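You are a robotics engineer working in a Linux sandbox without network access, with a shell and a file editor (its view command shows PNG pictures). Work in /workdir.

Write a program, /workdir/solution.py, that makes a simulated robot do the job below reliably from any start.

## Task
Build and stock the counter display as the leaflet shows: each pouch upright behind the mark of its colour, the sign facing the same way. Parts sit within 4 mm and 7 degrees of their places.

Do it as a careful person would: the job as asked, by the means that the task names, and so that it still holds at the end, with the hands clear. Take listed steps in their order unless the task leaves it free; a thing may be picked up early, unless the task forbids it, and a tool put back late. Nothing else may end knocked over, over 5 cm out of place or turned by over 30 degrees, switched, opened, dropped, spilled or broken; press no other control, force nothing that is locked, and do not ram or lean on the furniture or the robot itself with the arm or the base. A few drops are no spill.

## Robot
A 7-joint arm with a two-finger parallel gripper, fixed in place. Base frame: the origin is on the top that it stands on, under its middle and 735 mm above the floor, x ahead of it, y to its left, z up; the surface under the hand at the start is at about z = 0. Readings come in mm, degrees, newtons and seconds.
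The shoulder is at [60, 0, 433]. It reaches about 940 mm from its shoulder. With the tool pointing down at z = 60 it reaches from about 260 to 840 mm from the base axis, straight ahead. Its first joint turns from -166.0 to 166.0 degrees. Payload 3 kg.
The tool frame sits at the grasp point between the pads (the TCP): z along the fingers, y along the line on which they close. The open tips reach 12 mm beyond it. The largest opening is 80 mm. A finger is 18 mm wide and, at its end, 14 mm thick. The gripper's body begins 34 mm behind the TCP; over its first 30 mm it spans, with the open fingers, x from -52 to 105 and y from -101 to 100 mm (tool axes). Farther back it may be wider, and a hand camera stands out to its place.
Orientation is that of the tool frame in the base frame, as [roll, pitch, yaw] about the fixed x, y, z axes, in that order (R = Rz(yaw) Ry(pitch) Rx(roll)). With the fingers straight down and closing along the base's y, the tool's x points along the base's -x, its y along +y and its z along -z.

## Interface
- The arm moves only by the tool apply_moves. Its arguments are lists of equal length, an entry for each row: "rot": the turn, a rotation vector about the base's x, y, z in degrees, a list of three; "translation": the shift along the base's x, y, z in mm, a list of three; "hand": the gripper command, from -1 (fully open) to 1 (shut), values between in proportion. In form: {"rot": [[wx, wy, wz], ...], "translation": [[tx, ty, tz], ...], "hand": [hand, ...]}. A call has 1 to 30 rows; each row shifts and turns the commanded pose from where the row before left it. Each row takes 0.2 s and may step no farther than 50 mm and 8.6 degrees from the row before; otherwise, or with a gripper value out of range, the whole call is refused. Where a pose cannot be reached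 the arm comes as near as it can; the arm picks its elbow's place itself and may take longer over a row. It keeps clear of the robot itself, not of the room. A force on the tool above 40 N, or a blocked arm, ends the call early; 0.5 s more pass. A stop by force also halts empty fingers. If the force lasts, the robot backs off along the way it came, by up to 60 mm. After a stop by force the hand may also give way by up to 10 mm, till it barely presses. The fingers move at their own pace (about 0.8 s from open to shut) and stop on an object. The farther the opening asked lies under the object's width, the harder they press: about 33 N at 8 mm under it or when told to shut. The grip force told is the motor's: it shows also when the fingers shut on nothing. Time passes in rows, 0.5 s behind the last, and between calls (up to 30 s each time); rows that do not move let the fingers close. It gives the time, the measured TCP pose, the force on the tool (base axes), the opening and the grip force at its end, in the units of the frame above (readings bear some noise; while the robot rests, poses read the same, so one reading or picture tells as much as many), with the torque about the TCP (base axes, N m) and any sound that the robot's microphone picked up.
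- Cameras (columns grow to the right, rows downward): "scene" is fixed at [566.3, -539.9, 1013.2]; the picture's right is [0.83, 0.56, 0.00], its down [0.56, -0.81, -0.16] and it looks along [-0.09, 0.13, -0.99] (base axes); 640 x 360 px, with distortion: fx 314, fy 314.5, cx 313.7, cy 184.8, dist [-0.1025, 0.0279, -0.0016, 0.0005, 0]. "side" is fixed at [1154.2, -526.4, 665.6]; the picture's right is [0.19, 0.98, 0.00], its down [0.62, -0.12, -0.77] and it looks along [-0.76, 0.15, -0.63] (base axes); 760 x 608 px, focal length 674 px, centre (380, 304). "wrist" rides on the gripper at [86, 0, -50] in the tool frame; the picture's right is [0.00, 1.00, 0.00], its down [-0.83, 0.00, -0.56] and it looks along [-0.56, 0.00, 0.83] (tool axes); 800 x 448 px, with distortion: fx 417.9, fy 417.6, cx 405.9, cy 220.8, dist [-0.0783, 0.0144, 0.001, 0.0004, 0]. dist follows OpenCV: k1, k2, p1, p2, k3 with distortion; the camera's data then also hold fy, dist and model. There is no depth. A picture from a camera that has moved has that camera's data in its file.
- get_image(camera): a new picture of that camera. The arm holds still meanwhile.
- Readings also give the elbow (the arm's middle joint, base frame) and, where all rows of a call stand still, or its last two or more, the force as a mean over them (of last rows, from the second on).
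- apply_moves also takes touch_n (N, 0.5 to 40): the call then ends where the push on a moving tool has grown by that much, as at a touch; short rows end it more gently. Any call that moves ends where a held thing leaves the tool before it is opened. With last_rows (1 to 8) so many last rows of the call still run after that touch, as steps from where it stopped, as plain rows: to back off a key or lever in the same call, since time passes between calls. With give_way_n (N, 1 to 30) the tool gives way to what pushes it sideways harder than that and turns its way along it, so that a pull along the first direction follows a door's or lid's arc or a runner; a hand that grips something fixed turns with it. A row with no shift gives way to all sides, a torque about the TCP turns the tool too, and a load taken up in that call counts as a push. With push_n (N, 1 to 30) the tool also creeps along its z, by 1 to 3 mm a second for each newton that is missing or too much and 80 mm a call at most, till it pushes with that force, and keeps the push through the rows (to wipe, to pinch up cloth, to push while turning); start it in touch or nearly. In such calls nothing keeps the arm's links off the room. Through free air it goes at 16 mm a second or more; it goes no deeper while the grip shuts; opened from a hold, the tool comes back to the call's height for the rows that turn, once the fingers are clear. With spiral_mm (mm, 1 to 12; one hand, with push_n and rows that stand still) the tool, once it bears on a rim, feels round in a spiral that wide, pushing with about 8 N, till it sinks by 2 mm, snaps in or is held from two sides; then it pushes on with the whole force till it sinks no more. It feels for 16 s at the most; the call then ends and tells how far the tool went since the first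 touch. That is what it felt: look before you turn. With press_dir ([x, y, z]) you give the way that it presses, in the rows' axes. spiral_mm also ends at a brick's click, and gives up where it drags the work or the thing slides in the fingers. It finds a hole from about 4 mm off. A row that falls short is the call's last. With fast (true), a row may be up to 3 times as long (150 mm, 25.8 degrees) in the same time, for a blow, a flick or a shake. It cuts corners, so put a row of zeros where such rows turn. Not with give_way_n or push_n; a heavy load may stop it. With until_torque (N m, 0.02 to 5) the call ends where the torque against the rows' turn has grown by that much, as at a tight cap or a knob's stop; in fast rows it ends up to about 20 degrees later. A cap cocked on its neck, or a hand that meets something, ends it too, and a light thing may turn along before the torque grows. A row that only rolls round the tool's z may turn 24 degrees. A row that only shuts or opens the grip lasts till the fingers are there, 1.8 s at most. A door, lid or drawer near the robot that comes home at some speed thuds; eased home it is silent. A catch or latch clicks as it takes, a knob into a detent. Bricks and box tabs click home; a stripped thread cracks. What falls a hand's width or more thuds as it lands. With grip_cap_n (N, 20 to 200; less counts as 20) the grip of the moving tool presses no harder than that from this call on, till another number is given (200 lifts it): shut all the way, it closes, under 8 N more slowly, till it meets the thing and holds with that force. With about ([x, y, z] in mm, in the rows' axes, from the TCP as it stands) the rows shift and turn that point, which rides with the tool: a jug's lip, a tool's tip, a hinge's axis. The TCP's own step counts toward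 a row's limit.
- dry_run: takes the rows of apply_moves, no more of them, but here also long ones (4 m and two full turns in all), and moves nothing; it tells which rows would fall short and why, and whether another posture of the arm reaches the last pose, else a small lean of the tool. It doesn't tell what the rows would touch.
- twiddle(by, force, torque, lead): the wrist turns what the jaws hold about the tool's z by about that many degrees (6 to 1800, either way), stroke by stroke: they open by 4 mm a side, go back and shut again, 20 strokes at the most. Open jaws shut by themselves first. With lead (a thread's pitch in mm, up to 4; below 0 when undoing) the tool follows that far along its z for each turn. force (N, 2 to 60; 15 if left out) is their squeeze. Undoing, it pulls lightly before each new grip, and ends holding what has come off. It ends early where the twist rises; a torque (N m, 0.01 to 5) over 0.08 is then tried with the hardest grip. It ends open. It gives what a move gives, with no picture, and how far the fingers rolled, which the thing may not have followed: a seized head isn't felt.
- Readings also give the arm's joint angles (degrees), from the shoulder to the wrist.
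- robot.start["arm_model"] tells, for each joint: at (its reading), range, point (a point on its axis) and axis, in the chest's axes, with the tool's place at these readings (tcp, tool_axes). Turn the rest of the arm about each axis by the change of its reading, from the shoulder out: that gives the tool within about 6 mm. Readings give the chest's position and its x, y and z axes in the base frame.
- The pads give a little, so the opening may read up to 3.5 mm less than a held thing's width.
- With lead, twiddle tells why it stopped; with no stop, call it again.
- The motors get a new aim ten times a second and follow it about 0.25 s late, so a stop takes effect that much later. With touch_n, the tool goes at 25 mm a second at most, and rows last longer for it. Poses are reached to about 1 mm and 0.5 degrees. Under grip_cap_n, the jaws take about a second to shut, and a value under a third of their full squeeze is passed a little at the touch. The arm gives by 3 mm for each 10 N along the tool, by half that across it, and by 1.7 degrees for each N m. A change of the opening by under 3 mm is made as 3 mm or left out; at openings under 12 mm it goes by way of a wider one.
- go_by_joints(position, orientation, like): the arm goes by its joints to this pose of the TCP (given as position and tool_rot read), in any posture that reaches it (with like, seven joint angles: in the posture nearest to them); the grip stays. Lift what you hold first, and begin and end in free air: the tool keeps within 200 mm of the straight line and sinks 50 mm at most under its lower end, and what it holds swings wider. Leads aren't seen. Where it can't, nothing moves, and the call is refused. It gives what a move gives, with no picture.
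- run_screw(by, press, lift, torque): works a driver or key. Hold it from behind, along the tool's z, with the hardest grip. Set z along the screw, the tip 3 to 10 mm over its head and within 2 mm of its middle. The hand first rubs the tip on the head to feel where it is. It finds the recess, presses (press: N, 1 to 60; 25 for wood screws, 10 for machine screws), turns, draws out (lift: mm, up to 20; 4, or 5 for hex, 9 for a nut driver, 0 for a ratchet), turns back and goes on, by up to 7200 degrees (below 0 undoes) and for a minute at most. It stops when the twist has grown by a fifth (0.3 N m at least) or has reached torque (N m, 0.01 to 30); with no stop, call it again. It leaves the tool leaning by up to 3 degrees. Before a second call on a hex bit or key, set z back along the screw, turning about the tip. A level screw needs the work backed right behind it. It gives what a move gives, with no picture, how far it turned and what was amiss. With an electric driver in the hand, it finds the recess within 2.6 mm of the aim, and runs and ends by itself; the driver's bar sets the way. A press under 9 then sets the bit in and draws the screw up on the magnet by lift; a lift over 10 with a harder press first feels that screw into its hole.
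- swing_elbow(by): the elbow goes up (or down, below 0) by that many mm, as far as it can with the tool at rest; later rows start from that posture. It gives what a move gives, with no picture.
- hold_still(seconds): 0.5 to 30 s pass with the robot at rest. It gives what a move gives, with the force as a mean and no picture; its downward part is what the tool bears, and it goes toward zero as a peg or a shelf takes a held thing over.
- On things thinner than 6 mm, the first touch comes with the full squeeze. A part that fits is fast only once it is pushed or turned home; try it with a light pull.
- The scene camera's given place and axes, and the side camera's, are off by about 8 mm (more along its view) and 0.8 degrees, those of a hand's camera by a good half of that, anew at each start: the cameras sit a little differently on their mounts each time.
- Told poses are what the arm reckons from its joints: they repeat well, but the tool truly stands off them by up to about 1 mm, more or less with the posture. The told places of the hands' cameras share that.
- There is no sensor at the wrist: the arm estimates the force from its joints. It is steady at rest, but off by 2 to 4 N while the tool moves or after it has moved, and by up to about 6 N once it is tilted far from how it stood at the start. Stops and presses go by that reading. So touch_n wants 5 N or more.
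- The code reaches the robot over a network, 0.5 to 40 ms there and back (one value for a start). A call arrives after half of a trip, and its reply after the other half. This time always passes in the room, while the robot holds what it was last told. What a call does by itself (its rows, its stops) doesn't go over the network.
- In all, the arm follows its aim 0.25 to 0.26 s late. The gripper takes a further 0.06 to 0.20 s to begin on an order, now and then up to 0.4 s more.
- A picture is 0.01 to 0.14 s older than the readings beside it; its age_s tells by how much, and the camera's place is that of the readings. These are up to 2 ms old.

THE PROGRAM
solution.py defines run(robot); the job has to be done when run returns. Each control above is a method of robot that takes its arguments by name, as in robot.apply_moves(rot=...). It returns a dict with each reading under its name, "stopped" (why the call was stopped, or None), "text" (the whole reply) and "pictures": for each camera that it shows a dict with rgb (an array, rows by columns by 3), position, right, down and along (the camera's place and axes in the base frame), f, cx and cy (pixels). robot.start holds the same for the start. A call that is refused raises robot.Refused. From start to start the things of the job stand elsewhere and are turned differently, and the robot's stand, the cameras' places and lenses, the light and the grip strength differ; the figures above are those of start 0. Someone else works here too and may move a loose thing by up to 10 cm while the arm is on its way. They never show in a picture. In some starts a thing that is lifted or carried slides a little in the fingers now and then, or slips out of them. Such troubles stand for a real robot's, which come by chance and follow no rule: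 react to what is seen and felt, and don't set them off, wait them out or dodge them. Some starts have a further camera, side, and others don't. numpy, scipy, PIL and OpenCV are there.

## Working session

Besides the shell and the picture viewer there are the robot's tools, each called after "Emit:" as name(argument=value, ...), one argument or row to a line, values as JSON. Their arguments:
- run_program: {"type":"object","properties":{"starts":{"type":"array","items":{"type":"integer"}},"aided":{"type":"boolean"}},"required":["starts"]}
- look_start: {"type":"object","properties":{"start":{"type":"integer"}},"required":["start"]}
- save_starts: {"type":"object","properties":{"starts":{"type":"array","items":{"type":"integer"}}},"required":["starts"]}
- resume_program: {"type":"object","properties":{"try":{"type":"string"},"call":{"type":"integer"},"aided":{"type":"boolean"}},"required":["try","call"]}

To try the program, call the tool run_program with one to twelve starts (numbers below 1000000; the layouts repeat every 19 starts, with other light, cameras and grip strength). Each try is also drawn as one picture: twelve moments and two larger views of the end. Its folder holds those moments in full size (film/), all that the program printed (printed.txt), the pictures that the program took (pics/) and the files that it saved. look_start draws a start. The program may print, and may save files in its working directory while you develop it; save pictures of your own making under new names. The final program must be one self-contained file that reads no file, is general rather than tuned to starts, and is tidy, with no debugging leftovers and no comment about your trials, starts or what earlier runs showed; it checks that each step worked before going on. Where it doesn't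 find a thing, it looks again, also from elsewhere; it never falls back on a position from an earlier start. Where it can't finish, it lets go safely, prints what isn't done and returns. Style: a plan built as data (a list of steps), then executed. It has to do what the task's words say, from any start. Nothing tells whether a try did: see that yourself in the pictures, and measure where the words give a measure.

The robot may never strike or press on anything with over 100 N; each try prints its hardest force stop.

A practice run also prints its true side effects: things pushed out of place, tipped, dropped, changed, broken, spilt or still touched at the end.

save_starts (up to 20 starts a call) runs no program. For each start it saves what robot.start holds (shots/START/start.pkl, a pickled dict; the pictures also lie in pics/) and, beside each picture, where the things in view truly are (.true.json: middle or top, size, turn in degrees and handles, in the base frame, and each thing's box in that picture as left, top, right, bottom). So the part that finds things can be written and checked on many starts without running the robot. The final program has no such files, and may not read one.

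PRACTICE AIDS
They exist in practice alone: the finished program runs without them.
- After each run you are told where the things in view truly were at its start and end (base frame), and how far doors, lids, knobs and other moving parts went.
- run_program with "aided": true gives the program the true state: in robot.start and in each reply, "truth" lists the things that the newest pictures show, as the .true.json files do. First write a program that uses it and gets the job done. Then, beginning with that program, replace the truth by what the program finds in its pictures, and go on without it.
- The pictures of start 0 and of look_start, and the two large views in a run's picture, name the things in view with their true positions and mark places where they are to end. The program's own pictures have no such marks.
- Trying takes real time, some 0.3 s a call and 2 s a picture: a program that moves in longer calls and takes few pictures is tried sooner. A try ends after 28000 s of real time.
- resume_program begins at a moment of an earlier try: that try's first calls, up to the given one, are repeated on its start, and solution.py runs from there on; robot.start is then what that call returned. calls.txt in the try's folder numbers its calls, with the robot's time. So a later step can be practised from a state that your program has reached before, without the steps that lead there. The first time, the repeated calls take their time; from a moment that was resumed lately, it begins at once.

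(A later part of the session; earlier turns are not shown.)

```bash
cd /workdir; cat src/60_job.py
```

```text
# ---------------------------------------------------------------- getting about and looking

ALL_ROUND = np.arange(0, 360, 30)
ASKANCE = np.array([60, -60, 90, -90, 120, -120, 30, -30])


def heading_of(tool):
    return yaw_of(tool @ spin(z=90)) - 90


class Workplace:
    """What is known to stand about and to be in the hand, and the moves and looks that rest on that."""

    def __init__(self, robot):
        self.arm = Arm(robot)
        self.planner = Planner(self.arm.kinematics)
        self.things = []        # the base, the leaflet and all known parts but the held one
        self.base = None
        self.held = None
        self.grasp = None       # how the held part was taken, or where it last slid to
        self.grip = None        # the tool in the frame of the held part, as last seen
        self.grip_seen = False  # whether the last picture showed that

    def others(self, thing):
        return [other for other in self.things if other is not thing]

    def built(self):
        return [thing for thing in self.things if thing.step]

    def loose(self):
        return [thing for thing in self.things if thing.kind in PARTS and not thing.step]

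    def hand(self):
        return Hand(self.grasp.width if self.held else self.arm.asked_opening, self.held, self.grip)

    def move(self, *goals, **options):
        stopped = self.arm.glide(*goals, **options)
        if stopped:
            raise Trouble(f'a move was stopped: {stopped}')

    def rise(self):
        path = self.planner.climb(self.arm.aim, self.arm.joints, self.hand(), cloud_of(self.things), CRUISE)
        self.move(*[tool for tool, _ in path[1:]])

    def travel(self, goal):
        """To a pose in free air: straight if that is easy, else up, over by the joints, and down."""
        arm, hand, cloud = self.arm, self.hand(), cloud_of(self.things)
        if self.planner.straight(arm.aim, goal, arm.joints, hand, cloud):
            return self.move(goal)
        joints, strain = arm.kinematics.solve([goal])
        if np.isinf(strain[0]):
            raise Trouble('a pose is out of reach')
        low = self.held and any(thing.kind is LEAFLET for thing in self.things)
        up, down = self.planner.arch((arm.aim, arm.joints), (goal, joints[0]), hand, cloud, CARRY if low else CRUISE)
        self.move(*[tool for tool, _ in up[1:]])
        stopped = arm.swing(*down[0])
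        if stopped:
            raise Trouble(f'a swing was stopped: {stopped}')
        self.move(*[tool for tool, _ in down[1:]])

    def look(self):
        view = self.arm.look()
        if self.held:
            self.measure_grip(view)
            view.carried = [replace(self.held, pose=view.tool @ inv(self.grip))]
        return view

    def look_at(self, target, distance, headings=ALL_ROUND, count=1, over=0):
        camera = self.arm.told_mount @ spin(x=7, y=22 if self.held else 0)
        tools = self.planner.vantages(target, distance, headings, camera, self.hand(), cloud_of(self.things),
                                      count, over)
        bearing = self.arm.kinematics.bearing(target)
        views = []
        for tool in sorted(tools, key=lambda tool: wrap(bearing - heading_of(tool) + 45)):
            self.travel(tool)
            views.append(self.look())
        return views

    def fit(self, thing, views, doubt=STILL):
        """Fits a thing that is not in the hand; the doubt's x runs along it."""
        place = thing.pose if thing.step or thing.astray else levelled(thing.pose, thing.kind.floor)
        return fit_edges(views, thing.shape, place, doubt, self.others(thing), thing.kind.axes)

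    def holds(self):
        return 0.4 * self.grasp.width < self.arm.opening < self.grasp.width + (3 if self.grasp.width < 7 else 7)

    def measure_grip(self, view):
        """Where the held part sits between the pads.  A pouch shows too little for any but a large change."""
        kind, taken = self.held.kind, self.grasp.grip
        if not self.holds():
            raise Trouble(f'the {kind.name} has left the hand')
        place = view.tool @ inv(taken)
        fit = firm = fit_edges([view], kind.shape, place, FIRM, self.things, taken)
        for doubt in (SLID, SWUNG, TWISTED)[:2 + (self.grasp.seat is None)] if firm.support < 1.1 * kind.sure else ():
            loose = fit_edges([view], kind.shape, place, doubt, self.things, taken)
            if loose.support > fit.support + 0.15 and loose.count > 0.6 * firm.count:
                fit = loose
        self.grip_seen = fit.good(0.42, 15)
        if self.grip_seen and (kind is not POUCH or np.linalg.norm(gap(fit.pose @ taken, view.tool)) > 8):
            self.grip = inv(fit.pose) @ view.tool
            if fit is not firm:
                self.grasp = replace(self.grasp, grip=self.grip)

    def measure_display(self, views):
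        """Corrects the display's pose; where little of the base shows, the parts in it must show where they were."""
        fit = self.fit(self.base, views)
        if fit.good(0.65):
            return self.move_display(fit.pose)
        fits = [fit] + [self.fit(part, views) for part in self.built() if part.kind is not POUCH]
        if sum(fit.count * (0.55 - fit.support) for fit in fits) > 8:
            raise Trouble('the display is not where it was')

    def move_display(self, place):
        change = place @ inv(self.base.pose)
        for thing in [self.base] + self.built():
            thing.pose = change @ thing.pose


class Scout(Workplace):
    """Finds the base, the leaflet and the loose parts."""

    def __init__(self, robot):
        super().__init__(robot)
        self.calibrated = False
        self.views = []         # the pictures of the last survey
        self.former = []        # parts as they were last known, before they were to be found anew

    def scan(self, target, distance, headings=ALL_ROUND, count=1, over=CRUISE - 15):
        views = self.look_at(target, distance, headings, count, min(over, 200) if self.held else over)
        self.views += views
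        return views

    def overview_hints(self, kinds):
        view = self.arm.overview()
        gaze = apply(view.eye, (0, 0, -view.eye[2, 3] / view.eye[2, 2]))
        found = [guess for kind in kinds for guess in guesses([view], kind, gaze, 510, 5)[:6]]
        return [(score, thing.middle) for score, thing in found] + [(0.1, place) for place in ring(gaze, 200)]

    def find_display(self):
        visited = []
        for _ in range(5):
            headings = ALL_ROUND
            if self.base and not visited:
                lead = self.base.middle
                headings = yaw_of(self.base.pose) + 90 + np.array([0, 25, -25, 50, -50, 75, -75])
            else:
                lead = next_lead(self.overview_hints([BASE]), visited)
            visited.append(lead)
            views = self.scan(lead, 440, np.roll(headings, 4 * len(visited) - 4))
            if views and self.spot_display(views, lead) and self.pin_display():
                return
        raise Trouble('the base is not to be found')

    def spot_display(self, views, centre):
        kind = replace(BASE, colourings=(self.base.colours,)) if self.calibrated else BASE
        candidates = [guess for _, guess in guesses(views, kind, centre, 240, 4)[:4]] + [self.base] * self.calibrated
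        fits = []
        for guess in candidates:
            parts = [replace(part, pose=guess.pose @ inv(self.base.pose) @ part.pose) for part in self.built()]
            fits.append((fit_edges(views, BASE.shape, guess.pose, ROUGH, parts), guess))
        fit, guess = max(fits, key=lambda fit: fit[0].support, default=(Fit(None), None))
        if not fit.good(0.52 if self.calibrated else 0.6, 60):
            return False
        if self.base is None:
            self.base = guess
            self.things.append(guess)
        self.base.colours = guess.colours
        self.move_display(fit.pose)
        return True

    def pin_display(self):
        """Measures the base closely.  The first time, it also shows how the hand camera sits on its mount."""
        arm = self.arm
        if self.calibrated:
            fit = self.fit(self.base, self.scan(self.base.middle, 350, count=2, over=190), (3, 3, 0.6, 0.3, 0.3, 1))
            if fit.good(0.52):
                self.move_display(fit.pose)
            return fit.good(0.52)
        views = self.scan(self.base.middle, 310, count=6, over=190)
        mount, place, quality = calibrate(views, BASE.shape, self.base.pose, arm.mount)
        if len(views) > 2 and quality > 0.8:
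            arm.mount, self.base.pose, self.calibrated = mount, place, True
            for view in self.views:
                view.eye = view.told @ mount
            arm.counter_tint = counter_tint(views, self.base)
            for view in self.views:
                view.counter_tint = arm.counter_tint
        return self.calibrated

    def colours_for(self, step):
        return step.kind.colourings[0] if step.mark is None else (self.base.colours[step.mark],) * 3

    def missing(self):
        """How many parts of each kind and colouring are not known."""
        return (Counter((step.kind, self.colours_for(step)) for step in PLAN)
                - Counter((thing.kind, thing.colours) for thing in self.things))

    def find_parts(self):
        visited = []
        while self.missing() and len(visited) < 9:
            kinds = [kind for kind in PARTS if any(kind is wanted for wanted, _ in self.missing())]
            hints = [(0.7 if thing.astray else 1.0, thing.middle) for thing in self.former if thing.kind in kinds]
            if len(visited) > 3 or not hints:
                hunches = self.overview_hints(kind for kind in kinds if kind is not SIDE)
                hunches += [(0.35, thing.middle) for thing in self.loose()]
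                hunches += [(0.2, place) for place in ring(self.base.middle, 280)]
                hints += [hunch for hunch in hunches if 140 < math.dist(hunch[1], self.base.middle) < 480]
                hints += [(0.3, self.base.middle)] * (len(visited) > 3)
            lead = next_lead(hints, visited)
            views = self.scan(lead, 420, ALL_ROUND + 15 * len(visited), count=3)
            visited.append(lead)
            if views and not self.spot_standing(views, kinds, lead) and (self.former or len(visited) > 3):
                self.spot_fallen(views, kinds, lead)

    def admit(self, part, views):
        """Takes note of a part that has been found.  A sign must also show which way it faces."""
        if part.kind is SIGN:
            part.pose = facing(views, part, self.things)
        if part.pose is not None and self.missing()[part.kind, part.colours]:
            self.things.append(part)

    def spot_standing(self, views, kinds, centre):
        found = []
        for kind in kinds:
            count = sum(count for (wanted, _), count in self.missing().items() if wanted is kind)
            found += identify(views, kind, centre, self.things + found, count)
        for part in found:
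            others = self.things + [other for other in found if other is not part]
            fit = fit_edges(views, part.shape, levelled(part.pose, part.kind.floor), STILL, others, part.kind.axes)
            part.pose = fit.pose
            if part.kind.proved(fit, -0.06) and fit.count > 50:
                self.admit(part, views)
        return any(part in self.things for part in found)

    def spot_fallen(self, views, kinds, centre):
        for kind, colours in sorted(self.missing().elements(), key=lambda wanted: kinds.index(wanted[0])):
            fit = find_astray(views, kind, colours[0], centre, self.things)
            if fit:
                standing = tilt_of(fit.pose) < 4 and abs(fit.pose[2, 3] - kind.floor) < 2.5
                self.admit(Thing(kind, fit.pose, colours, astray=not standing), views)

    def find_leaflet(self):
        former = [thing for thing in self.things if thing.kind is LEAFLET]
        rest = [thing for thing in self.things if thing not in former]
        leaflet = leaflet_in(self.views, self.base.middle, rest)
        self.things = rest + ([leaflet] if leaflet else former)

    def forget(self, parts):
        self.former += parts
        self.things = [thing for thing in self.things if thing not in parts]

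    def survey(self):
        """Finds all anew; with a part in the hand, only the display."""
        self.rise()
        if self.held:
            return self.find_display()
        self.views = []
        self.find_display()
        self.forget(self.loose())
        self.find_parts()
        self.find_leaflet()
        self.former = self.former if self.missing() else []

    def ground(self):
        """Points on the counter, and how far each is from anything that was not seen to be bare counter."""
        grid = plane_grid(self.base.middle, 520, 10)
        values, seen = coloured(self.views, 'counter', grid, self.things)
        bare = ((values > 0.2).sum(0) > 0.6 * seen.sum(0)) & (seen.sum(0) > 1)
        for part in self.loose():
            skin = apply(part.pose, part.shape.skin)
            if skin[:, 2].min() < 3 and part.astray:
                bare |= cKDTree(skin[:, :2]).query(grid[..., :2])[0] < 10
        labels = cv2.connectedComponents(cv2.medianBlur(bare.astype(np.uint8), 3), connectivity=4)[1]
        counter = np.isin(labels, labels[np.linalg.norm(grid - self.base.middle, axis=2) < 150]) & (labels > 0)
        return grid.reshape(-1, 3), 10 * cv2.distanceTransform(counter.astype(np.uint8), cv2.DIST_L2, 3).ravel()


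# ---------------------------------------------------------------- the job

class Job(Scout):
    def __init__(self, robot):
        super().__init__(robot)
        self.tried = defaultdict(list)  # for each step, the grips with which it has been begun
        self.troubled = None            # the part that was in the hand at the last setback
        self.reviewed = False           # whether the whole display has been checked since it last changed

    def select(self, parts, step):
        """One of the parts and the grasp for it, or None.  The back row gets the pouches that are harder to take."""
        options = [(part, self.planner.choose(part, step, self.base.pose, self.others(part), self.tried[step]))
                   for part in parts]
        sense = -1 if step.kind is POUCH and not self.tried[step] else 1
        return min((option for option in options if option[1]), key=lambda option: sense * option[1].cost, default=None)

    def fetch(self, step):
        """Takes a part for a step, a stray first, or draws a stray to where it can be taken."""
        parts = [part for part in self.built() if part.step is step] or [
            part for part in self.loose() if part.kind is step.kind and part.colours == self.colours_for(step)]
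        for astray in (True, False):
            group = [part for part in parts if part.astray == astray]
            choice = self.select(group, step)
            if choice:
                return self.take(*choice, step)
            for part in group * astray:
                stroke = self.planner.drag(part, step, self.base.pose, self.others(part), self.ground())
                if stroke:
                    return self.draw_clear(part, *stroke)
        raise Trouble(f'no {step.kind.name} can be taken' if parts else f'no {step.kind.name} is to be found')

    def draw_clear(self, part, start, end):
        arm, way = self.arm, (end - start)[:3, 3]
        arm.grip(0)
        self.travel(shift(z=40) @ start)
        if arm.glide(shift(z=-8) @ start, pace=3, touch_n=TOUCH) and (arm.tool - start)[2, 3] < 8:
            arm.glide(shift(z=-1.5) @ arm.aim)
            arm.glide(shift(*way) @ arm.aim, pace=5, touch_n=2 * TOUCH)
            part.pose = shift(*way) @ part.pose
        self.move(shift(z=40) @ arm.aim, pace=10)
        self.survey()

    def locate(self, part, views, doubt):
        fit = self.fit(part, views, doubt)
        if not (fit.good(part.kind.sure - 0.12, 10) if doubt is ACROSS else part.kind.proved(fit, 0.08)):
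            raise Trouble(f'the {part.kind.name} is not where it was')
        part.pose = fit.pose

    def take(self, part, grasp, step):
        arm = self.arm
        if abs(arm.asked_opening - grasp.ajar) > 1:
            arm.grip(grasp.ajar)
        if not part.step:
            headings = ALL_ROUND if part.astray else heading_of(grasp.pick(part.pose)) + ASKANCE
            views = self.look_at(part.middle, 150 + part.shape.radius, headings, count=2 + part.astray)
            self.locate(part, views, ADRIFT if part.astray else STILL)
        self.tried[step].append(grasp.grip)
        self.travel(grasp.pick(part.pose, grasp.depth + 18))
        if grasp.seat is not None:
            self.locate(part, [self.look()], ACROSS)
        goal = grasp.pick(part.pose)
        self.move(grasp.pick(part.pose, grasp.depth + 4))
        if grasp.seat is None:
            arm.trim(grasp.pick(part.pose, grasp.depth + 4))
        stopped = arm.glide(goal, pace=4, touch_n=TOUCH)
        short = difference(arm.tool, goal)[2] if stopped else 0.0
        if short > grasp.spare + 1:
            self.move(grasp.pick(part.pose, grasp.depth + 18), pace=10)
            raise Trouble(f'the fingers met something at the {part.kind.name}')
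        if not stopped and grasp.seat is not None:
            arm.trim(goal)
        arm.grip(0)
        self.things.remove(part)
        self.held, self.grasp = part, replace(grasp, grip=grasp.grip @ shift(z=-short))
        self.grip, part.step, part.seated = self.grasp.grip, None, None
        if not self.holds():
            raise Trouble(f'the fingers did not get the {part.kind.name}')
        self.move(shift(z=22) @ arm.aim, pace=5)
        self.look()

    def release(self, opening, retreat):
        part, self.held = self.held, None
        self.things.append(part)
        self.arm.grip(opening)
        self.move(retreat, pace=10)

    def set_down(self, step):
        """Stands the held part on bare counter, where it can be taken anew."""
        arm, part = self.arm, self.held
        place = self.planner.park(part, self.grip, self.grasp.ajar, step, self.base.pose, self.things, self.ground())
        if place is None:
            raise Trouble(f'there is no room to set the {part.kind.name} down')
        self.travel(shift(z=35) @ place @ self.grip)
        self.look()
        self.move(shift(z=10) @ place @ self.grip, pace=8)
        arm.trim(shift(z=10) @ place @ self.grip)
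        for _ in range(3):
            height = (arm.tool - place @ self.grip)[2, 3]
            if arm.glide(shift(z=-height - 16) @ arm.aim, pace=1.5, touch_n=TOUCH) and (arm.tool - place @ self.grip)[2, 3] < 3.5:
                break
        else:
            raise Trouble(f'the {part.kind.name} finds no footing')
        part.pose, part.astray = arm.tool @ inv(self.grip), True
        self.move(shift(z=1.5) @ arm.aim)
        if tilt_of(part.pose) < 12:
            part.pose = levelled(part.pose, 0)
        self.release(self.grasp.ajar, arm.aim @ shift(z=-50))

    def tool_for(self, place):
        """The tool's pose with the held part at a pose in the base's frame."""
        return self.base.pose @ place @ self.grip

    def sight(self):
        """Measures the held part and the display in one picture.  Returns the part's pose in the base's frame."""
        view = self.look()
        if not self.grip_seen and self.held.kind is not POUCH:
            raise Trouble(f'the {self.held.kind.name} is not in the hand as it was')
        self.measure_display([view])
        return inv(self.base.pose) @ view.tool @ inv(self.grip)

    def feel(self, *places, touch=TOUCH):
        """Moves the held part slowly through poses in the base's frame.  False if it meets something."""
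        lag = self.arm.aim @ inv(self.arm.tool)
        return not self.arm.glide(*[lag @ self.tool_for(place) for place in places], pace=2, touch_n=touch)

    def hover(self, place, lead, within):
        self.move(self.tool_for(place), pace=6)
        self.arm.trim(self.tool_for(place), apply(inv(self.grip), lead), within)

    def slot_in(self, seat, entry, hop):
        """A side has next to no play, so its back corner goes in first and is drawn to the slot's end."""
        corner = (0, 53, 0)

        def tilted(y, z, tilt, x=0.0):
            return shift(x, y, entry + z) @ seat @ shift(*corner) @ spin(x=-tilt) @ inv(shift(*corner))

        for offset in (hop[0], hop[0] / 2):
            self.hover(tilted(-2.5, 2, 4, offset), corner, 0.25)
            if self.feel(tilted(-2.5, -4.5, 4, offset)):
                self.feel(tilted(1, -4.5, 4), tilted(1.3, -4.5, 1), tilted(0.8, -7, 0), tilted(0.3, -entry - 2, 0),
                          touch=TOUCH + 2)
                return

    def tip_in(self, seat, entry, hop):
        """The step block's ends don't show while it is held, so one goes in well short and makes room for the other."""
        end = math.copysign(1, hop[0])
        corner = (90.3 * end, 0, 0)

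        def tilted(x, z, tilt):
            return shift(x * end, 0, entry + z) @ seat @ shift(*corner) @ spin(y=tilt * end) @ inv(shift(*corner))

        self.hover(tilted(-6, 3, 4), corner, 0.5)
        self.feel(tilted(-6, -7, 4), tilted(2.5, -7, 4), tilted(2.5, -7, 0), tilted(0, -10, 0))

    def set_in(self, step, seat, height, hop):
        """Straight down.  No notch guides a pouch, so it is lined up once more while it still hangs free."""
        x, y = hop[0] + step.berth * (height > 0.9 * step.entry), hop[1]
        self.hover(shift(x, y, height) @ seat, (0, 0, 0), 0.5)
        end = shift(*np.clip(hop, -1, 1), 0 if step.kind is POUCH else -1.5) @ seat
        free = self.feel(*[shift(x, y, height - 13) @ seat] * int(height > 17), end)
        over = 0 if free else (self.arm.tool - self.tool_for(seat))[2, 3] + 2
        if step.kind is POUCH and over < step.kind.slack:
            self.arm.trim(self.tool_for(shift(z=over) @ seat), apply(inv(self.grip), POUCH.shape.middle))

    def seat(self, step):
        """Puts the held part into its seat and lets it go."""
        part = self.held
        options = self.planner.seatable([replace(self.grasp, grip=self.grip)], step, self.base.pose,
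                                        cloud_of(self.things), least=0.3)
        if not options:
            raise Trouble(f'the {part.kind.name} cannot be seated as it is held')
        grasp = min(options, key=lambda option: option.cost)
        aside = shift(y=-85) if step.kind is STEP else shift(x=step.berth)
        self.travel(self.tool_for(aside @ shift(z=CARRY - step.seat[2]) @ grasp.seat))
        self.sight()
        self.move(self.tool_for(aside @ shift(z=step.entry + 9) @ grasp.seat), pace=20)
        self.sight()
        height = step.entry + 4
        for hop in step.kind.hops:
            if gap(self.grip, grasp.grip)[1] > 9:
                raise Trouble(f'the {part.kind.name} has turned in the hand')
            if step.kind is SIDE:
                self.slot_in(grasp.seat, step.entry, hop)
            elif step.kind is STEP and height > step.entry:
                self.tip_in(grasp.seat, step.entry, hop)
            else:
                self.set_in(step, grasp.seat, height, hop)
            place = self.sight()
            short = np.abs(apply(place, part.shape.corners) - apply(grasp.seat, part.shape.corners))[:, 2].max()
            if short < step.kind.slack:
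                part.pose = levelled(self.base.pose @ place, self.base.pose[2, 3] + step.seat[2])
                part.step, part.astray, self.reviewed = step, False, False
                return self.release(step.kind.ajar, shift(z=step.kind.depth + 12) @ self.arm.aim)
            height = step.entry + 3 if step.kind is SIDE else short + 6
            self.move(shift(z=max(0, grasp.seat[2, 3] + height - place[2, 3])) @ self.arm.aim, pace=6)
        raise Trouble(f'the {step.name} will not go in')

    def judge(self, part, views, doubt, tolerance):
        """Measures a part in the display."""
        turn = 180 * round(yaw_of(inv(self.base.pose) @ part.pose) / 180)
        goal = self.base.pose @ shift(*part.step.seat) @ spin(z=turn)
        fit = fit_edges(views, part.shape, part.pose, doubt, self.others(part))
        part.seated = None
        if fit.count > 15 and part.kind.proved(fit, 0.1):
            middle = shift(*part.shape.middle)
            x, y, z, *turn = difference(goal @ middle, fit.pose @ middle)
            part.pose = fit.pose
            part.seated = bool(math.hypot(x, y) < tolerance and abs(z) < 3 and np.linalg.norm(turn) < 5.5)

    def inspect(self, part, tolerance):
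        """Checks that a part sits as it should, with a second, fuller look if it seems not to."""
        headings, views = heading_of(self.arm.aim) + ASKANCE, []
        for doubt in (SEATED, 2.5 * np.array(SEATED)):
            views += self.look_at(part.middle, 270, ALL_ROUND if views else headings, count=2 + bool(views))
            self.measure_display(views)
            self.judge(part, views, doubt, tolerance)
            if part.seated:
                return
        if part.seated is None:
            self.forget([part])
            raise Trouble(f'the {part.step.name} is not to be seen in its place')
        print(f'Setback: the {part.step.name} does not sit as it should')

    def review(self):
        """Checks all that shows in the display; what is in doubt counts as not done."""
        views = self.look_at(apply(self.base.pose, (0, 0, 80)), 330, count=3)
        self.measure_display(views)
        for part in self.built():
            if part.seated and part.kind not in (SIDE, STEP):
                self.judge(part, views, SEATED, 3.3)
                part.seated = part.seated or None
        self.reviewed = True

    def placed(self, step):
        return next((part for part in self.built() if part.step is step), None)

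    def perform(self, step):
        """Takes a step one stage on: a stray is stood up, any other part is seated and checked."""
        if not self.held and (not self.placed(step) or self.placed(step).seated is False):
            self.fetch(step)
        if self.held:
            (self.set_down if self.grasp.seat is None else self.seat)(step)
        if self.placed(step):
            self.inspect(self.placed(step), 2.6 if len(self.tried[step]) < 2 else 3.3)

    def check_hand(self):
        """Opens a hand that has lost its part, and notes where that was."""
        if self.held and not self.holds():
            part, self.held, self.reviewed = self.held, None, False
            part.pose, part.astray = shift(*self.arm.tool[:2, 3]) @ inv(shift(*part.shape.middle)), True
            self.former.append(part)
            self.arm.grip(13)

    def recover(self, step):
        """Looks all over anew.  A part that gives trouble twice in one hold is set down."""
        self.check_hand()
        twice, self.troubled = self.held and self.held is self.troubled, self.held
        self.survey()
        if twice:
            self.set_down(step)
        elif not self.held and not self.reviewed and any(part.kind not in (SIDE, STEP) for part in self.built()):
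            self.review()

    def undone(self):
        return [step for step in PLAN if not any(part.step is step and part.seated for part in self.things)]

    def work(self):
        stages, unsure = Counter(), True
        while self.undone() or not self.reviewed:
            step = (self.undone() or PLAN[-1:])[0]
            stages[step] += 1
            if stages[step] > 14:
                return
            try:
                if unsure:
                    self.recover(step)
                elif self.undone():
                    self.perform(step)
                else:
                    self.review()
                unsure = False
            except (Trouble, self.arm.robot.Refused) as trouble:
                print(f'Setback: {trouble}')
                self.arm.aim, unsure = self.arm.tool, True

    def withdraw(self):
        """Leaves the hand empty and clear of all."""
        self.check_hand()
        if self.held:
            self.set_down(self.undone()[0])
        self.rise()

    def run(self):
        self.work()
        try:
            self.withdraw()
        except (Trouble, self.arm.robot.Refused) as trouble:
            print(f'Setback: {trouble}')
        print('Not done: ' + ', '.join(step.name for step in self.undone()) if self.undone() else 'The display is done.')


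def run(robot):
    Job(robot).run()
```

```bash
cd /workdir; cat src/40_planner.py
```

```text
# ---------------------------------------------------------------- grasps and paths

PALM = palm_shape()
STAND = Shape([box((-235, 165), (-145, 235), (62, 112)), box((-80, 140), (-90, 90), (100, 520))], spacing=10)


def cloud_of(things):
    """Points all over the things and the robot's own stand."""
    return np.vstack([STAND.skin] + [apply(thing.pose, thing.shape.skin) for thing in things])


def clearance(shape, place, cloud, enough):
    """The least distance of a shape from the cloud and the counter, up to enough."""
    low, high = shape.corners.min(0) - enough, shape.corners.max(0) + enough
    corners = apply(place, box(*zip(low, high)))
    cloud = cloud[((cloud > corners.min(0)) & (cloud < corners.max(0))).all(1)]
    local = apply(inv(place), cloud)
    local = local[((local > low) & (local < high)).all(1)]
    return min(enough, apply(place, shape.corners)[:, 2].min(), shape.distance(local).min(initial=enough))


def cramp(room):
    """The cost of having little clearance."""
    return max(0, 4.5 - room) / 2 + 4 * max(0, 2 - room)


class Hand:
    """The room taken by the hand, with its fingers at some opening, and by the thing that it holds."""

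    def __init__(self, opening, load=None, grip=None):
        self.solids = [(PALM, np.eye(4)), (finger_shape(round(opening)), np.eye(4))]
        if load is not None:
            self.solids.append((load.shape, inv(grip)))

    def room(self, tool, cloud, enough=12.0):
        return min(clearance(shape, tool @ place, cloud, enough) for shape, place in self.solids)

    def corners(self, tool):
        return np.concatenate([apply(tool @ place, shape.corners) for shape, place in self.solids], -2)

    def lowest(self, tool):
        return self.corners(tool)[..., 2].min(-1)

    def keeps_to(self, tool, target):
        """Whether the hand stays over its work: low down only close to it."""
        corners = self.corners(tool)
        aside = np.linalg.norm(corners[:, :2] - target[:2], axis=1)
        return (aside < np.where(corners[:, 2] > CRUISE - 15, 330, 150 + 0.3 * corners[:, 2])).all()


@dataclass
class Grasp:
    grip: np.ndarray            # the tool in the part's frame, once it is held
    width: float                # the opening then
    ajar: float                 # the opening with which the fingers go round the part
    depth: float                # how far the fingertips go past it
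    way: np.ndarray             # the direction from which the hand comes, in the part's frame
    lean: float = 0.0           # how the pads lean against the part as they shut
    cost: float = 0.0
    spare: float = 0.0          # by how much the fingers may stop short
    seat: np.ndarray = None     # the part in the base's frame as it is let go; None if it is to be set down first

    def pick(self, place, back=0.0):
        return place @ shift(*back * self.way) @ self.grip @ spin(x=self.lean)


@lru_cache(maxsize=None)
def grasps_of(kind):
    """The ways to hold a part by its upper edge, with the pads well on it and the palm clear of it; the best first."""
    pad = np.array([(x, 0, z) for x in np.linspace(-8, 8, 5) for z in np.linspace(-7, 11.5, 12)])
    skin, grasps = kind.shape.skin, []
    for (rank, hold), flip, pitch in product(enumerate(kind.holds), (0, 180), PITCHES):
        column = apply(shift(*hold) @ spin(z=kind.heading), box((-5, 5), (0,), np.arange(30, 170, 0.5)))
        top = column[kind.shape.distance(column) < 0.01, 2].max()
        turn = hand_turn(kind.heading + flip, pitch)
        tip = apply(turn, box((-9, 9), (0,), (12,)))[:, 2].min()
        for lift in np.arange(0, kind.depth - 3.5, 3.5):
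            grip = shift(*hold, top - kind.depth + lift - tip) @ turn
            covered = (kind.shape.distance(apply(grip, pad)) < 0.01).mean()
            if covered > 0.2 and PALM.distance(apply(inv(grip), skin)).min() > 4:
                cost = (pitch / 17) ** 2 + 0.08 * rank + 4 * (1 - covered) + 0.06 * lift + 8 * (covered < 0.33)
                cost += 0.1 * abs(hold[0]) * (kind is POUCH)
                grasps += [Grasp(grip, kind.thickness, kind.ajar, kind.depth, np.array([0, 0, 1.0]), lean,
                                 cost + abs(lean) * (0.6 if kind is POUCH else 1.2)) for lean in LEANS]
    return sorted(grasps, key=lambda grasp: grasp.cost)


def laid(kind, place):
    """A part turned about its middle till its steepest axis is plumb."""
    axis = place[:3, np.abs(place[2, :3]).argmax()]
    turn = np.degrees(np.cross(axis, (0, 0, np.sign(axis[2]))))
    middle = shift(*apply(place, kind.shape.middle))
    return middle @ spin(*turn) @ inv(middle) @ place


def rests(kind, grips):
    """For each stance, the part's pose over the origin and, for each grip, the cost of setting it down so."""
    for cost, x, y in kind.stances:
        corners = apply(spin(x, y), kind.shape.hull)
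        rest = shift(*-apply(spin(x, y), kind.shape.middle)[:2], -corners[:, 2].min()) @ spin(x, y)
        rest = shift(z=12 * (cost == FLAT)) @ rest
        tools = rest @ grips
        pitch, low = 180 - tilt_of(tools), apply(tools, PALM.hull)[..., 2].min(1)
        yield rest, np.where((pitch < 95) & (low > 7) & (Hand(60).lowest(tools) > 4),
                             cost + (pitch / 55) ** 2 + np.maximum(0, 25 - low) / 8, np.inf)


def pinches_of(thing):
    """The ways to take a fallen part with the fingertips so that it can be set down better; the best first."""
    kind = thing.kind
    span, angle, flip, lean, aside, deep = box(range(len(kind.spans)), range(0, 360, 8), (0, 180), (0, 10, -10, 20, -20),
                                               (0, 5, -5), (0.5, 1.5, 3, 5, 8, 12)).T
    *centre, axis, width = np.array(kind.spans)[span.astype(int)].T
    frames = nudge(np.c_[np.transpose(centre), np.array([(0, 0, 90), (0, 0, 0), (90, 0, 0)])[axis.astype(int)]])
    skew = width * np.abs(np.sin(np.radians(lean)))
    grips = frames @ nudges(4, angle) @ nudges(5, flip) @ nudges(3, lean) @ nudges(0, aside) @ nudges(2, deep + skew / 2 - 12)
    pitch = 180 - tilt_of(thing.pose @ grips)
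    chosen = np.flatnonzero((pitch < 50) & (deep + skew < 20) & ((width > 10) | (deep > 7) & (lean == 0)))
    chosen = chosen[Hand(0).lowest(thing.pose @ grips[chosen]) > 0.7]
    costs = (pitch / 28) ** 2 + (lean / 9) ** 2 + 0.08 * np.abs(aside) + 3 / (0.5 + deep)
    costs += (np.linalg.norm(np.transpose(centre) - kind.shape.middle, axis=1) / 90) ** 2
    costs = costs[chosen] + np.min([cost for _, cost in rests(kind, grips[chosen])], 0)
    for cost, i in sorted(zip(costs, chosen)):
        ajar, near = min(80, width[i] + 16), apply(inv(grips[i]), kind.shape.skin)
        if np.isfinite(cost) and PALM.distance(near).min() > 4 and finger_shape(round(width[i] + 7)).distance(near).min() > 0:
            yield Grasp(grips[i], width[i], ajar, 16 + deep[i], -grips[i][:3, 2], cost=cost, spare=deep[i] + 1)


class Planner:
    def __init__(self, kinematics):
        self.kinematics = kinematics

    def strains(self, tools, withdrawn, cloud):
        """The arm's strain in going to and fro between poses; inf where the wrist comes too close to something."""
        joints, strain = self.kinematics.solve(tools)
        fit = np.flatnonzero(np.isfinite(strain))
        if len(fit):
            wrists = self.kinematics.forward(joints[fit])[1][:, 5]
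            room = np.minimum(cKDTree(cloud).query(wrists)[0], wrists[:, 2])
            farther = self.kinematics.solve(np.asarray(withdrawn)[fit], joints[fit])[1]
            strain[fit] = np.where(room > 90, np.maximum(strain[fit], farther), np.inf)
        return strain

    @staticmethod
    def seatings(grasp, step, base, cloud, least):
        """The ways to set a part that is held so into its seat with the hand clear of the display."""
        hand = Hand(step.kind.ajar - 3.5)
        for turn in (0, 180) if step.kind.reversible else (0,):
            seat = shift(*step.seat) @ spin(z=turn)
            room = hand.room(base @ shift(z=step.drops[-1]) @ seat @ grasp.grip, cloud)
            if room > least:
                drop = next(drop for drop in step.drops if drop == step.drops[-1]
                            or hand.room(base @ shift(z=drop) @ seat @ grasp.grip, cloud) > 1.5)
                yield replace(grasp, seat=shift(z=drop) @ seat, cost=grasp.cost + 0.1 * drop + cramp(room))

    def seatable(self, grasps, step, base, cloud, least=1.5):
        """Those of the grasps with which the arm can seat the part, with that in their costs."""
        grasps = [seating for grasp in grasps for seating in self.seatings(grasp, step, base, cloud, least)]
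        seated = np.array([base @ grasp.seat @ grasp.grip for grasp in grasps])
        strains = self.strains(seated, shift(z=step.entry + 25) @ seated, cloud) if grasps else ()
        return [replace(grasp, cost=grasp.cost + strain) for grasp, strain in zip(grasps, strains) if np.isfinite(strain)]

    def cheapest(self, grasps, place, cloud, failed, finish=list):
        """The best grasp that the arm reaches with the hand clear, unlike those that failed, or None."""
        grasps, best = iter(grasps), None
        for _ in range(40):
            batch = list(islice(grasps, 150))
            if not batch or best and batch[0].cost > best.cost - 1:
                break
            picks = [grasp.pick(place) for grasp in batch]
            costs = self.strains(picks, [grasp.pick(place, grasp.depth + 18) for grasp in batch], cloud)
            costs += [grasp.cost + sum(6 * (np.linalg.norm(gap(grip, grasp.grip)) < 16) for grip in failed) for grasp in batch]
            for i in np.argsort(costs):
                if costs[i] >= (best.cost - 0.5 if best else np.inf):
                    break
                grasp, hand = batch[i], Hand(batch[i].ajar)
                room = min(hand.room(picks[i], cloud), hand.room(grasp.pick(place, grasp.depth + 18), cloud))
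                options = finish([replace(grasp, cost=costs[i] + cramp(room + 3 * (grasp.spare > 0)))]) if room > 0.5 else []
                best = min(options + [best] * bool(best), key=lambda option: option.cost, default=None)
        return best

    def choose(self, thing, step, base, others, failed=()):
        """The best grasp that serves to take a part and to seat it or, failing that, to stand it up; or None."""
        cloud, grasps = cloud_of(others), grasps_of(thing.kind)
        if thing.astray:
            grasps = (replace(grasp, ajar=grasp.ajar + 7) for grasp in grasps
                      if tilt_of(grasp.pick(thing.pose)) > 85 and Hand(20).lowest(grasp.pick(thing.pose)) > 1)
        best = self.cheapest(grasps, thing.pose, cloud, failed, lambda batch: self.seatable(batch, step, base, cloud))
        return best or self.cheapest(pinches_of(thing), thing.pose, cloud, failed) if thing.astray else best

    def parkings(self, part, grip, opening, ground, cloud):
        """Poses on bare counter where the held part can be let go, with their costs, the cheapest first.

        There should be room for it to topple, too.  ground holds points on the counter and how far each is from
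        anything but bare counter.
        """
        points, free = ground
        cloud = np.vstack([cloud] + [points[free == 0] + (0, 0, z) for z in (6, 26)])
        spots = np.flatnonzero((free > 35) & ((points - points[0] + 1) % 30 < 2).all(1))
        crowding = np.maximum(0, 150 - cKDTree(cloud[cloud[:, 2] > 30]).query(points[spots] + (0, 0, 40))[0]) / 40
        crowding += np.maximum(0, 90 - free[spots]) / 20 + np.maximum(0, np.linalg.norm(points[spots], axis=1) - 640) / 40
        spots, crowding = spots[np.argsort(crowding)[:150]], np.sort(crowding)[:150]
        stances = [(rest, cost[0]) for rest, cost in rests(part.kind, grip[None]) if np.isfinite(cost[0])]
        options = [(shift(*points[spot]) @ spin(z=yaw) @ rest, cost + extra) for rest, cost in stances
                   for spot, extra in zip(spots, crowding) for yaw in range(0, 360, 30)]
        if not options:
            return
        places, costs = map(np.array, zip(*options))
        costs += self.strains(places @ grip, places @ grip @ shift(z=-50), cloud)
        hand, cells = Hand(opening), cKDTree(points)
        fall = places[:, :3, part.shape.half.argmin()] * apply(places, part.shape.hull)[..., 2].max(1, keepdims=True)
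        for share in (-0.9, -0.6, -0.3, 0.3, 0.6, 0.9):
            costs += free[cells.query((places[:, :3, 3] + share * fall) * (1, 1, 0))[1]] == 0
        for cost, i in sorted(zip(costs, range(len(costs)))):
            foot = apply(places[i], part.shape.skin) * (1, 1, 0)
            if np.isfinite(cost) and free[cells.query(foot)[1]].min() > 20 and all(
                    hand.room(places[i] @ grip @ shift(z=-back), cloud) > 6 for back in (0, 50)):
                yield places[i], cost

    def park(self, part, grip, opening, step, base, others, ground):
        """The pose in which to set the held part down so that it is easily taken anew, or None."""
        tried, best = [], (np.inf, None)
        for place, cost in self.parkings(part, grip, opening, ground, cloud_of(others)):
            if len(tried) > (7 if best[1] is not None else 24) or cost > best[0] - 3:
                break
            if all(np.linalg.norm(np.multiply(gap(place, other), (1, 3))) > 120 for other in tried):
                tried.append(place)
                sequel = self.choose(replace(part, pose=place, astray=True), step, base, others)
                cost += 100 if sequel is None else sequel.cost + FLAT * (sequel.seat is None)
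                best = min(best, (cost, place), key=lambda option: option[0])
        return best[1]

    def strokes(self, thing, way, cloud):
        """Two tool poses between which the shut fingers can press on a part and move it some way, or None."""
        skin, hand, options = apply(thing.pose, thing.shape.skin), Hand(0), []
        for share in (0.3, 0, 0.6):
            spot = thing.middle + share * unit(way) * ((skin - thing.middle) @ unit(way)).max()
            under = skin[np.linalg.norm((skin - spot)[:, :2], axis=1) < 9]
            options += [(abs(pitch) / 15 + 2 * abs(share - 0.3), shift(*spot[:2], under[:, 2].max()) @ hand_turn(heading, pitch) @ shift(z=-12))
                        for heading in range(0, 360, 20) for pitch in (0, 15, -15, 30, -30) if len(under) > 6]
        starts = np.array([start for _, start in options])
        costs = self.strains(starts, shift(*way) @ starts, cloud) + [cost for cost, _ in options]
        for i in np.argsort(costs)[:np.isfinite(costs).sum()]:
            path = [shift(*share * way) @ starts[i] for share in (0, 0.33, 0.67, 1)] + [shift(z=40) @ starts[i]]
            if all(hand.room(tool, cloud) > 2 for tool in path):
                return starts[i], shift(*way) @ starts[i]
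        return None

    def drag(self, thing, step, base, others, ground):
        """How to draw a part that can't be taken over the counter to where it can, or None."""
        (points, free), cloud, tries = ground, cloud_of(others), 0

        def wedged(way):
            return max(replace(thing, pose=shift(*way) @ thing.pose).depths_in(other).max() for other in others)

        flat = laid(thing.kind, thing.pose)
        flat = shift(z=-apply(flat, thing.shape.hull)[:, 2].min()) @ flat
        ways = np.array([apply(spin(z=angle), (length, 0, 0)) for length in (35, 60, 90, 125) for angle in range(0, 360, 20)])
        margins = free[cKDTree(points).query(thing.middle * (1, 1, 0) + ways)[1]]
        limit = max(-2, wedged((0, 0, 0)) + 1.5)
        for way, margin in sorted(zip(ways, margins), key=lambda option: np.linalg.norm(option[0]) - min(option[1], 70)):
            if margin > 15 and tries < 14 and all(wedged(share * way) < limit for share in (0.15, 0.4, 0.7, 1)):
                tries += 1
                stroke = self.strokes(thing, way, cloud)
                if stroke and self.choose(replace(thing, pose=shift(*way) @ flat), step, base, others):
                    return stroke
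        return None

    def climb(self, tool, joints, hand, cloud, height):
        """Poses and postures from a pose upward till all that the hand bears is over a height."""
        path = [(tool, joints)]
        changes = list(product((0, 25, -25), (0, 7, -7)))
        while hand.lowest(tool) < height - 1 and len(path) < 14:
            rise = min(45, height - hand.lowest(tool) + 3)
            outward = spin(z=self.kinematics.bearing(tool[:3, 3]))
            options = [shift(*tool[:3, 3]) @ outward @ shift(x=out, z=rise) @ spin(y=lean) @ outward.T
                       @ pose(tool[:3, :3], 0) for out, lean in changes]
            postures, strain = self.kinematics.solve(options, [joints] * len(options))
            costs = np.minimum(strain, 1e3) + [abs(out) / 40 + abs(lean) / 9 for out, lean in changes]
            best = next(i for i in np.argsort(costs)
                        if i == 0 or min(hand.room(between(tool, options[i], share), cloud) for share in (0.5, 1)) > 8)
            tool, joints = options[best], postures[best]
            path.append((tool, joints))
        return path

    def arch(self, start, goal, hand, cloud, least):
        """The way up from one pose and posture and down to another, so high that a swing between them is clear."""
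        for height in np.arange(least, CRUISE + 100, 32):
            up, down = (self.climb(*end, hand, cloud, height) for end in (start, goal))
            tools = self.kinematics.forward(np.linspace(up[-1][1], down[-1][1], 16))[0]
            if all(hand.room(tool, cloud, 25) >= 25 for tool in tools):
                break
        return up, down[::-1]

    def straight(self, start, goal, joints, hand, cloud):
        """Whether a short straight move keeps the arm at ease and the hand clear."""
        length, angle = gap(start, goal)
        if length > 260 or angle > 50:
            return False
        path = [between(start, goal, share) for share in np.linspace(0, 1, 3 + int(length / 20 + angle / 8))]
        strain = self.kinematics.solve(path, [joints] * len(path))[1]
        rooms = [hand.room(tool, cloud, 20) for tool in path]
        return np.isfinite(strain[1:]).all() and min(rooms) > min(rooms[0], rooms[-1]) - 1

    def vantages(self, target, distance, headings, camera, hand, cloud, count, over):
        """Tool poses over a height that show a point from far apart; the first headings are preferred.

        camera is the pose, in the tool's frame, whose z runs through where the point is to be in the picture.
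        """
        tools, costs = [], []
        for (rank, heading), pitch, stretch in product(enumerate(headings), (-8, -20, 4, 16, -32, 28), (1, 1.2, 1.45)):
            turn = hand_turn(heading, pitch)
            tools.append(shift(*target - apply(turn @ camera, (0, 0, distance * stretch))) @ turn)
            costs.append(0.1 * rank + ((pitch + 8) / 20) ** 2 + 6 * (stretch - 1))
        tools = np.array(tools)
        costs = costs + self.kinematics.solve(tools)[1]
        sights = (tools @ camera)[:, :3, 2]
        chosen = []
        while len(chosen) < count and np.isfinite(costs.min()):
            best = costs.argmin()
            costs[best] = np.inf
            tool = tools[best]
            if hand.lowest(tool) > over and hand.keeps_to(tool, target) and hand.room(tool, cloud, 30) >= 30:
                chosen.append(tool)
                costs += 6 * np.exp(-(np.linalg.norm(sights - sights[best], axis=1) / 0.45) ** 2)
        return chosen
```

```bash
cd /workdir; cat dev/hooks.py dev/conf.py dev/i1.py dev/inject.py dev/log.sh dev/attempts.py; cat dev/build.sh
```

```text
# ================================================================ development hooks
import pickle, time, sys, traceback
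np.set_printoptions(precision=2, suppress=True, linewidth=170)
SHOTS, TRUTH, CTX = [], {}, {}
import builtins
_LOG = []


def print(*a, **k):
    _LOG.append(' '.join(str(x) for x in a))
    if sys._getframe(1).f_code.co_name in SPEAK:
        builtins.print(*a)


_KINDS = {'display base': BASE, 'display side': SIDE, 'blue step block': STEP, 'pink rail': RAIL, 'yellow sign board': SIGN, 'chilli pouch': POUCH, 'lime pouch': POUCH, 'cheese pouch': POUCH}
_COL = {'chilli pouch': ('red',) * 3, 'lime pouch': ('green',) * 3, 'cheese pouch': ('yellow',) * 3}


class Spy:
    def __init__(self, robot):
        self._r, self.start, self.Refused, self.n = robot, robot.start, robot.Refused, 0

    def __getattr__(self, name):
        def call(**k):
            self.n += 1
            r = getattr(self._r, name)(**k)
            if name == 'get_image':
                CTX['pic'] = r['pictures'][k['camera']]
                CTX['truth'] = r.get('truth')
            elif name != 'hold_still' and (r.get('stopped') or 'ound' in r['text'] or 'short' in r['text'] or VERBOSE):
                print(f"  [{self.n}] {name} t={r['time']} p={r['position']} F={r['wrist_force']} o={r['opening']} j={np.round(r['joint angles']).astype(int).tolist()} stop={str(r['stopped'])[:60]}",
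                      [l for l in r['text'].split('\n') if 'ound' in l or 'short' in l])
            return r
        return call


def _events(job, view, truth):
    known = TRUTH.setdefault('known', [])
    held = None
    if job.held is not None and view.tool is not None:
        want = apply(view.tool @ inv(job.grip), job.held.shape.middle)
        cands = [t for t in truth if _KINDS.get(t['name']) is job.held.kind]
        held = min(cands, key=lambda t: np.linalg.norm(want - t['centre']), default=None)
        if held is None:
            print('    EVENT held thing not in view', view.number)
        else:
            off = (view.tool @ inv(job.grip))[:3, :3].T @ (held['centre'] - want)
            line = f"held {held['name']} v{view.number} off {off} tilt {held['tilt']} o={view.opening}"
            (event if np.linalg.norm(off) > 4 else print)('    ' + line)
    for t in truth:
        if t is held or 'yaw' not in t or 'tilt' not in t:
            continue
        same = [k for k in known if k['name'] == t['name']]
        if not any(np.linalg.norm(np.subtract(k['centre'], t['centre'])) < 2.5 and abs(wrap(k['yaw'] - t['yaw'])) < 2.5 and abs(k['tilt'] - t['tilt']) < 3 for k in same):
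            placed = [x for x in job.things if x.step and _KINDS.get(t['name']) is x.kind and np.linalg.norm(x.middle - t['centre']) < 3.5 and t['tilt'] < 4]
            if TRUTH.get('begun') and not placed:
                near = min(same, key=lambda k: np.linalg.norm(np.subtract(k['centre'], t['centre'])), default=None)
                if near:
                    event(f"    moved v{view.number} call {job.arm.robot.n} {t['name']} {t['centre']} yaw {t['yaw']} tilt {t['tilt']} from {near['centre']} yaw {near['yaw']}")
            known.append(t)
    TRUTH['begun'] = True


def event(*a):
    TRUTH['events'] = TRUTH.get('events', 0) + 1
    _LOG.append('EVENT ' + ' '.join(map(str, a)))
    if TRUTH['events'] <= 2:
        builtins.print(*a)


def _keep(view, cam):
    job = CTX['job']
    pic = dict(CTX['pic']); pic['rgb'] = cv2.imencode('.jpg', np.ascontiguousarray(pic['rgb'][..., ::-1]), [cv2.IMWRITE_JPEG_QUALITY, 97, cv2.IMWRITE_JPEG_SAMPLING_FACTOR, cv2.IMWRITE_JPEG_SAMPLING_FACTOR_444])[1]
    stack = [f.name for f in traceback.extract_stack() if f.name not in ('look', '_look', '_keep', 'wrapped', '_overview', '<listcomp>')][-3:]
    SHOTS.append(dict(pic=pic, cam=cam, call=job.arm.robot.n, tool=view.tool, opening=view.opening, mount=job.arm.mount, stack=stack, truth=CTX['truth'],
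                      things=[(t.kind.name, t.pose, t.colours, t.step and t.step.name) for t in job.things],
                      held=job.held and (job.held.kind.name, job.grip, job.held.colours)))
    view.number = len(SHOTS) - 1
    _events(job, view, CTX['truth'] or [])
    return view


_look0, _over0, _fit0 = Arm.look, Arm.overview, fit_edges
Arm.look = lambda self: _keep(_look0(self), 'wrist')
Arm.overview = lambda self: _keep(_over0(self), 'scene')


def fit_edges(views, shape, place, doubt, others=(), pivot=None):
    f = _fit0(views, shape, place, doubt, others, pivot)
    who = sys._getframe(1).f_code.co_name.replace('<genexpr>', 'measure_grip')
    if who in LOGFITS:
        piv = shift(*shape.middle) if pivot is None else pivot
        name = [k.name for k in _KINDS.values() if k.shape is shape]
        print(f"    fit {who} {name[:1]} v{[getattr(v, 'number', -1) for v in views]} d={difference(place @ piv, f.pose @ piv)} s={f.support:.2f} n={f.count:.0f} ends={f.ends:.2f}")
    return f


_lead0, _cal0 = next_lead, calibrate


def next_lead(hints, visited):
    r = _lead0(hints, visited)
    print('    lead', r, 'of', [(round(float(w), 2), *np.round(p[:2]).astype(int).tolist()) for w, p in sorted(hints, key=lambda h: -h[0])[:5]])
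    return r


def calibrate(*a):
    r = _cal0(*a)
    print('    mount', difference(np.eye(4), r[0]), 'quality %.2f' % r[2], 'views', len(a[0]), 'base', difference(np.eye(4), r[1]))
    return r


def _traced(name):
    f = getattr(Job, name)

    def wrapped(self, *a, **k):
        t = time.process_time()
        print(f"[{self.arm.robot.n}] t={self.arm.reading['time']} {name}", *[x.name for x in a if isinstance(x, Step)])
        r = f(self, *a, **k)
        if name in ('spot_standing', 'spot_fallen', 'survey'):
            print('    missing', {k.name + ' ' + c[0]: n for (k, c), n in self.missing().items()}, 'cpu %.1f' % (time.process_time() - t),
                  [(x.kind.name, x.middle.round().tolist(), round(tilt_of(x.pose))) for x in self.things if x.astray])
        if name == 'find_leaflet':
            print('    leaflet', [(x.pose[:2, 3].round().tolist(), round(yaw_of(x.pose))) for x in self.things if x.kind is LEAFLET], 'cpu %.1f' % (time.process_time() - t))
        if name == 'set_down':
            x = self.things[-1]; print('    set down at', x.middle, 'tilt %.1f' % tilt_of(x.pose), 'cpu %.1f' % (time.process_time() - t))
        if name == 'select' and r:
            g = r[1]; print('    grasp', g.grip[:3, 3], 'z', g.grip[:3, 2], 'x', g.grip[:3, 0], 'lean', g.lean, 'cost %.1f' % g.cost, 'at', r[0].pose[:3, 3], 'seat', g.seat is not None and g.seat[:3, 3], 'width', g.width, 'cpu %.1f' % (time.process_time() - t))
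        return r
    setattr(Job, name, wrapped)


for _n in TRACED:
    _traced(_n)


def run(robot):
    t = time.process_time()
    job = CTX['job'] = Job(Spy(robot))
    try:
        job.run()
    except Exception:
        print(traceback.format_exc()[-250:])
    if job.base:
        print('   base', np.round(job.base.pose[:2, 3], 1), '%.1f' % yaw_of(job.base.pose), 'marks', job.base.colours)
    print('END calls', job.arm.robot.n, 'pics', len(SHOTS), 'time', job.arm.reading['time'], 'cpu %.0f' % (time.process_time() - t))
    open('log.txt', 'w').write('\n'.join(_LOG) + '\n')
    pickle.dump(SHOTS, open('shots.pkl', 'wb'))

VERBOSE = False
LOGFITS = ('fit', 'measure_grip', 'judge', 'spot_display', 'spot_standing', 'leaflet_in')
TRACED = ('survey', 'spot_standing', 'spot_fallen', 'find_leaflet', 'select', 'take', 'seat', 'release', 'inspect', 'set_down', 'draw_clear', 'review')
SPEAK = ('run', 'work', 'inspect')
SUBSET, DROPS, SHARE, SEED, LOW = [0, 1, 3, 12], [1, 3, 12], (0.0, 0.8), 0, 0.4


_run0, _seat0, _undone0 = run, Job.seat, Job.undone


def _seat(self, step):
    todo = CTX.setdefault('drops', None)
    if todo is None:
        CTX['rng'] = np.random.default_rng(int(abs(self.base.pose[0, 3])) // 5 + SEED)
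        pool = SUBSET or range(13)
        todo = CTX['drops'] = [PLAN[i] for i in (DROPS if not isinstance(DROPS, int) else CTX['rng'].choice(pool, DROPS, replace=False))]
    if step in todo:
        todo.remove(step)
        rng = CTX['rng']
        low = rng.random() < LOW
        path = self.planner.climb(self.arm.aim, self.arm.joints, self.hand(), cloud_of(self.things), rng.uniform(50, 200) if low else CARRY)
        self.move(*[tool for tool, _ in path[1:]])
        if not low:
            goal = self.tool_for(shift(z=CARRY - step.seat[2]) @ self.grasp.seat)
            goal[2, 3] = max(goal[2, 3], self.arm.aim[2, 3])
            self.travel(between(self.arm.aim, goal, rng.uniform(*SHARE)))
        self.arm.grip(40); self.arm.rest(2); self.arm.grip(0)
        raise Trouble('injected ' + step.name + ' low' * low)
    _seat0(self, step)


Job.seat = _seat
Job.undone = lambda self: [s for s in _undone0(self) if SUBSET is None or PLAN.index(s) in SUBSET]
#!/bin/bash
# log.sh RUN_startN from to  -- the log without the survey's noise
grep -n -v -E "spot_display|lead |leaflet|spot_standing|  missing|\['base'\]" /workdir/runs/$1/log.txt | awk -F: -v a=$2 -v b=$3 '$1>=a && $1<=b' | cut -c1-${4:-200}
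import sys,re,glob,collections
kind=sys.argv[1]; rows=collections.defaultdict(list)
for f in sorted(sum((glob.glob(f'/workdir/runs/{r}_start*/log.txt') for r in sys.argv[2:]),[])):
    g=None; n=None
    for l in open(f):
        if l.startswith('    grasp'): g=re.sub(r'\s+',' ',l.split('lean')[0][9:]).replace('-0. ','0. ').replace('-0.]','0.]')
        m=re.match(r'\[\d+\] t=\S+ (\w+) ?(.*)',l)
        if n is not None and (m or l.startswith('Setback')):
            rows[key].append((n-2,f.split('/')[-2].replace('_start','/'))); n=None
        if m and m[1]=='seat' and kind in m[2]: n=0; key=g; seen=set()
        if n is not None:
            v=re.search(r'measure_grip.* v\[(\d+)\]',l)
            if v and v[1] not in seen: seen.add(v[1]); n+=1
for k,v in sorted(rows.items()): print(k,len(v),[x for x in v if x[0]!=1])
#!/bin/bash
# usage: build.sh [final | extra dev files...]
cd /workdir
if [ "$1" = final ]; then cat src/*.py > solution.py; else
{ cat src/*.py; cat dev/conf.py dev/hooks.py; for f in "$@"; do cat dev/$f.py; done; } > solution.py; fi
python3 -m py_compile solution.py && wc -l solution.py
```

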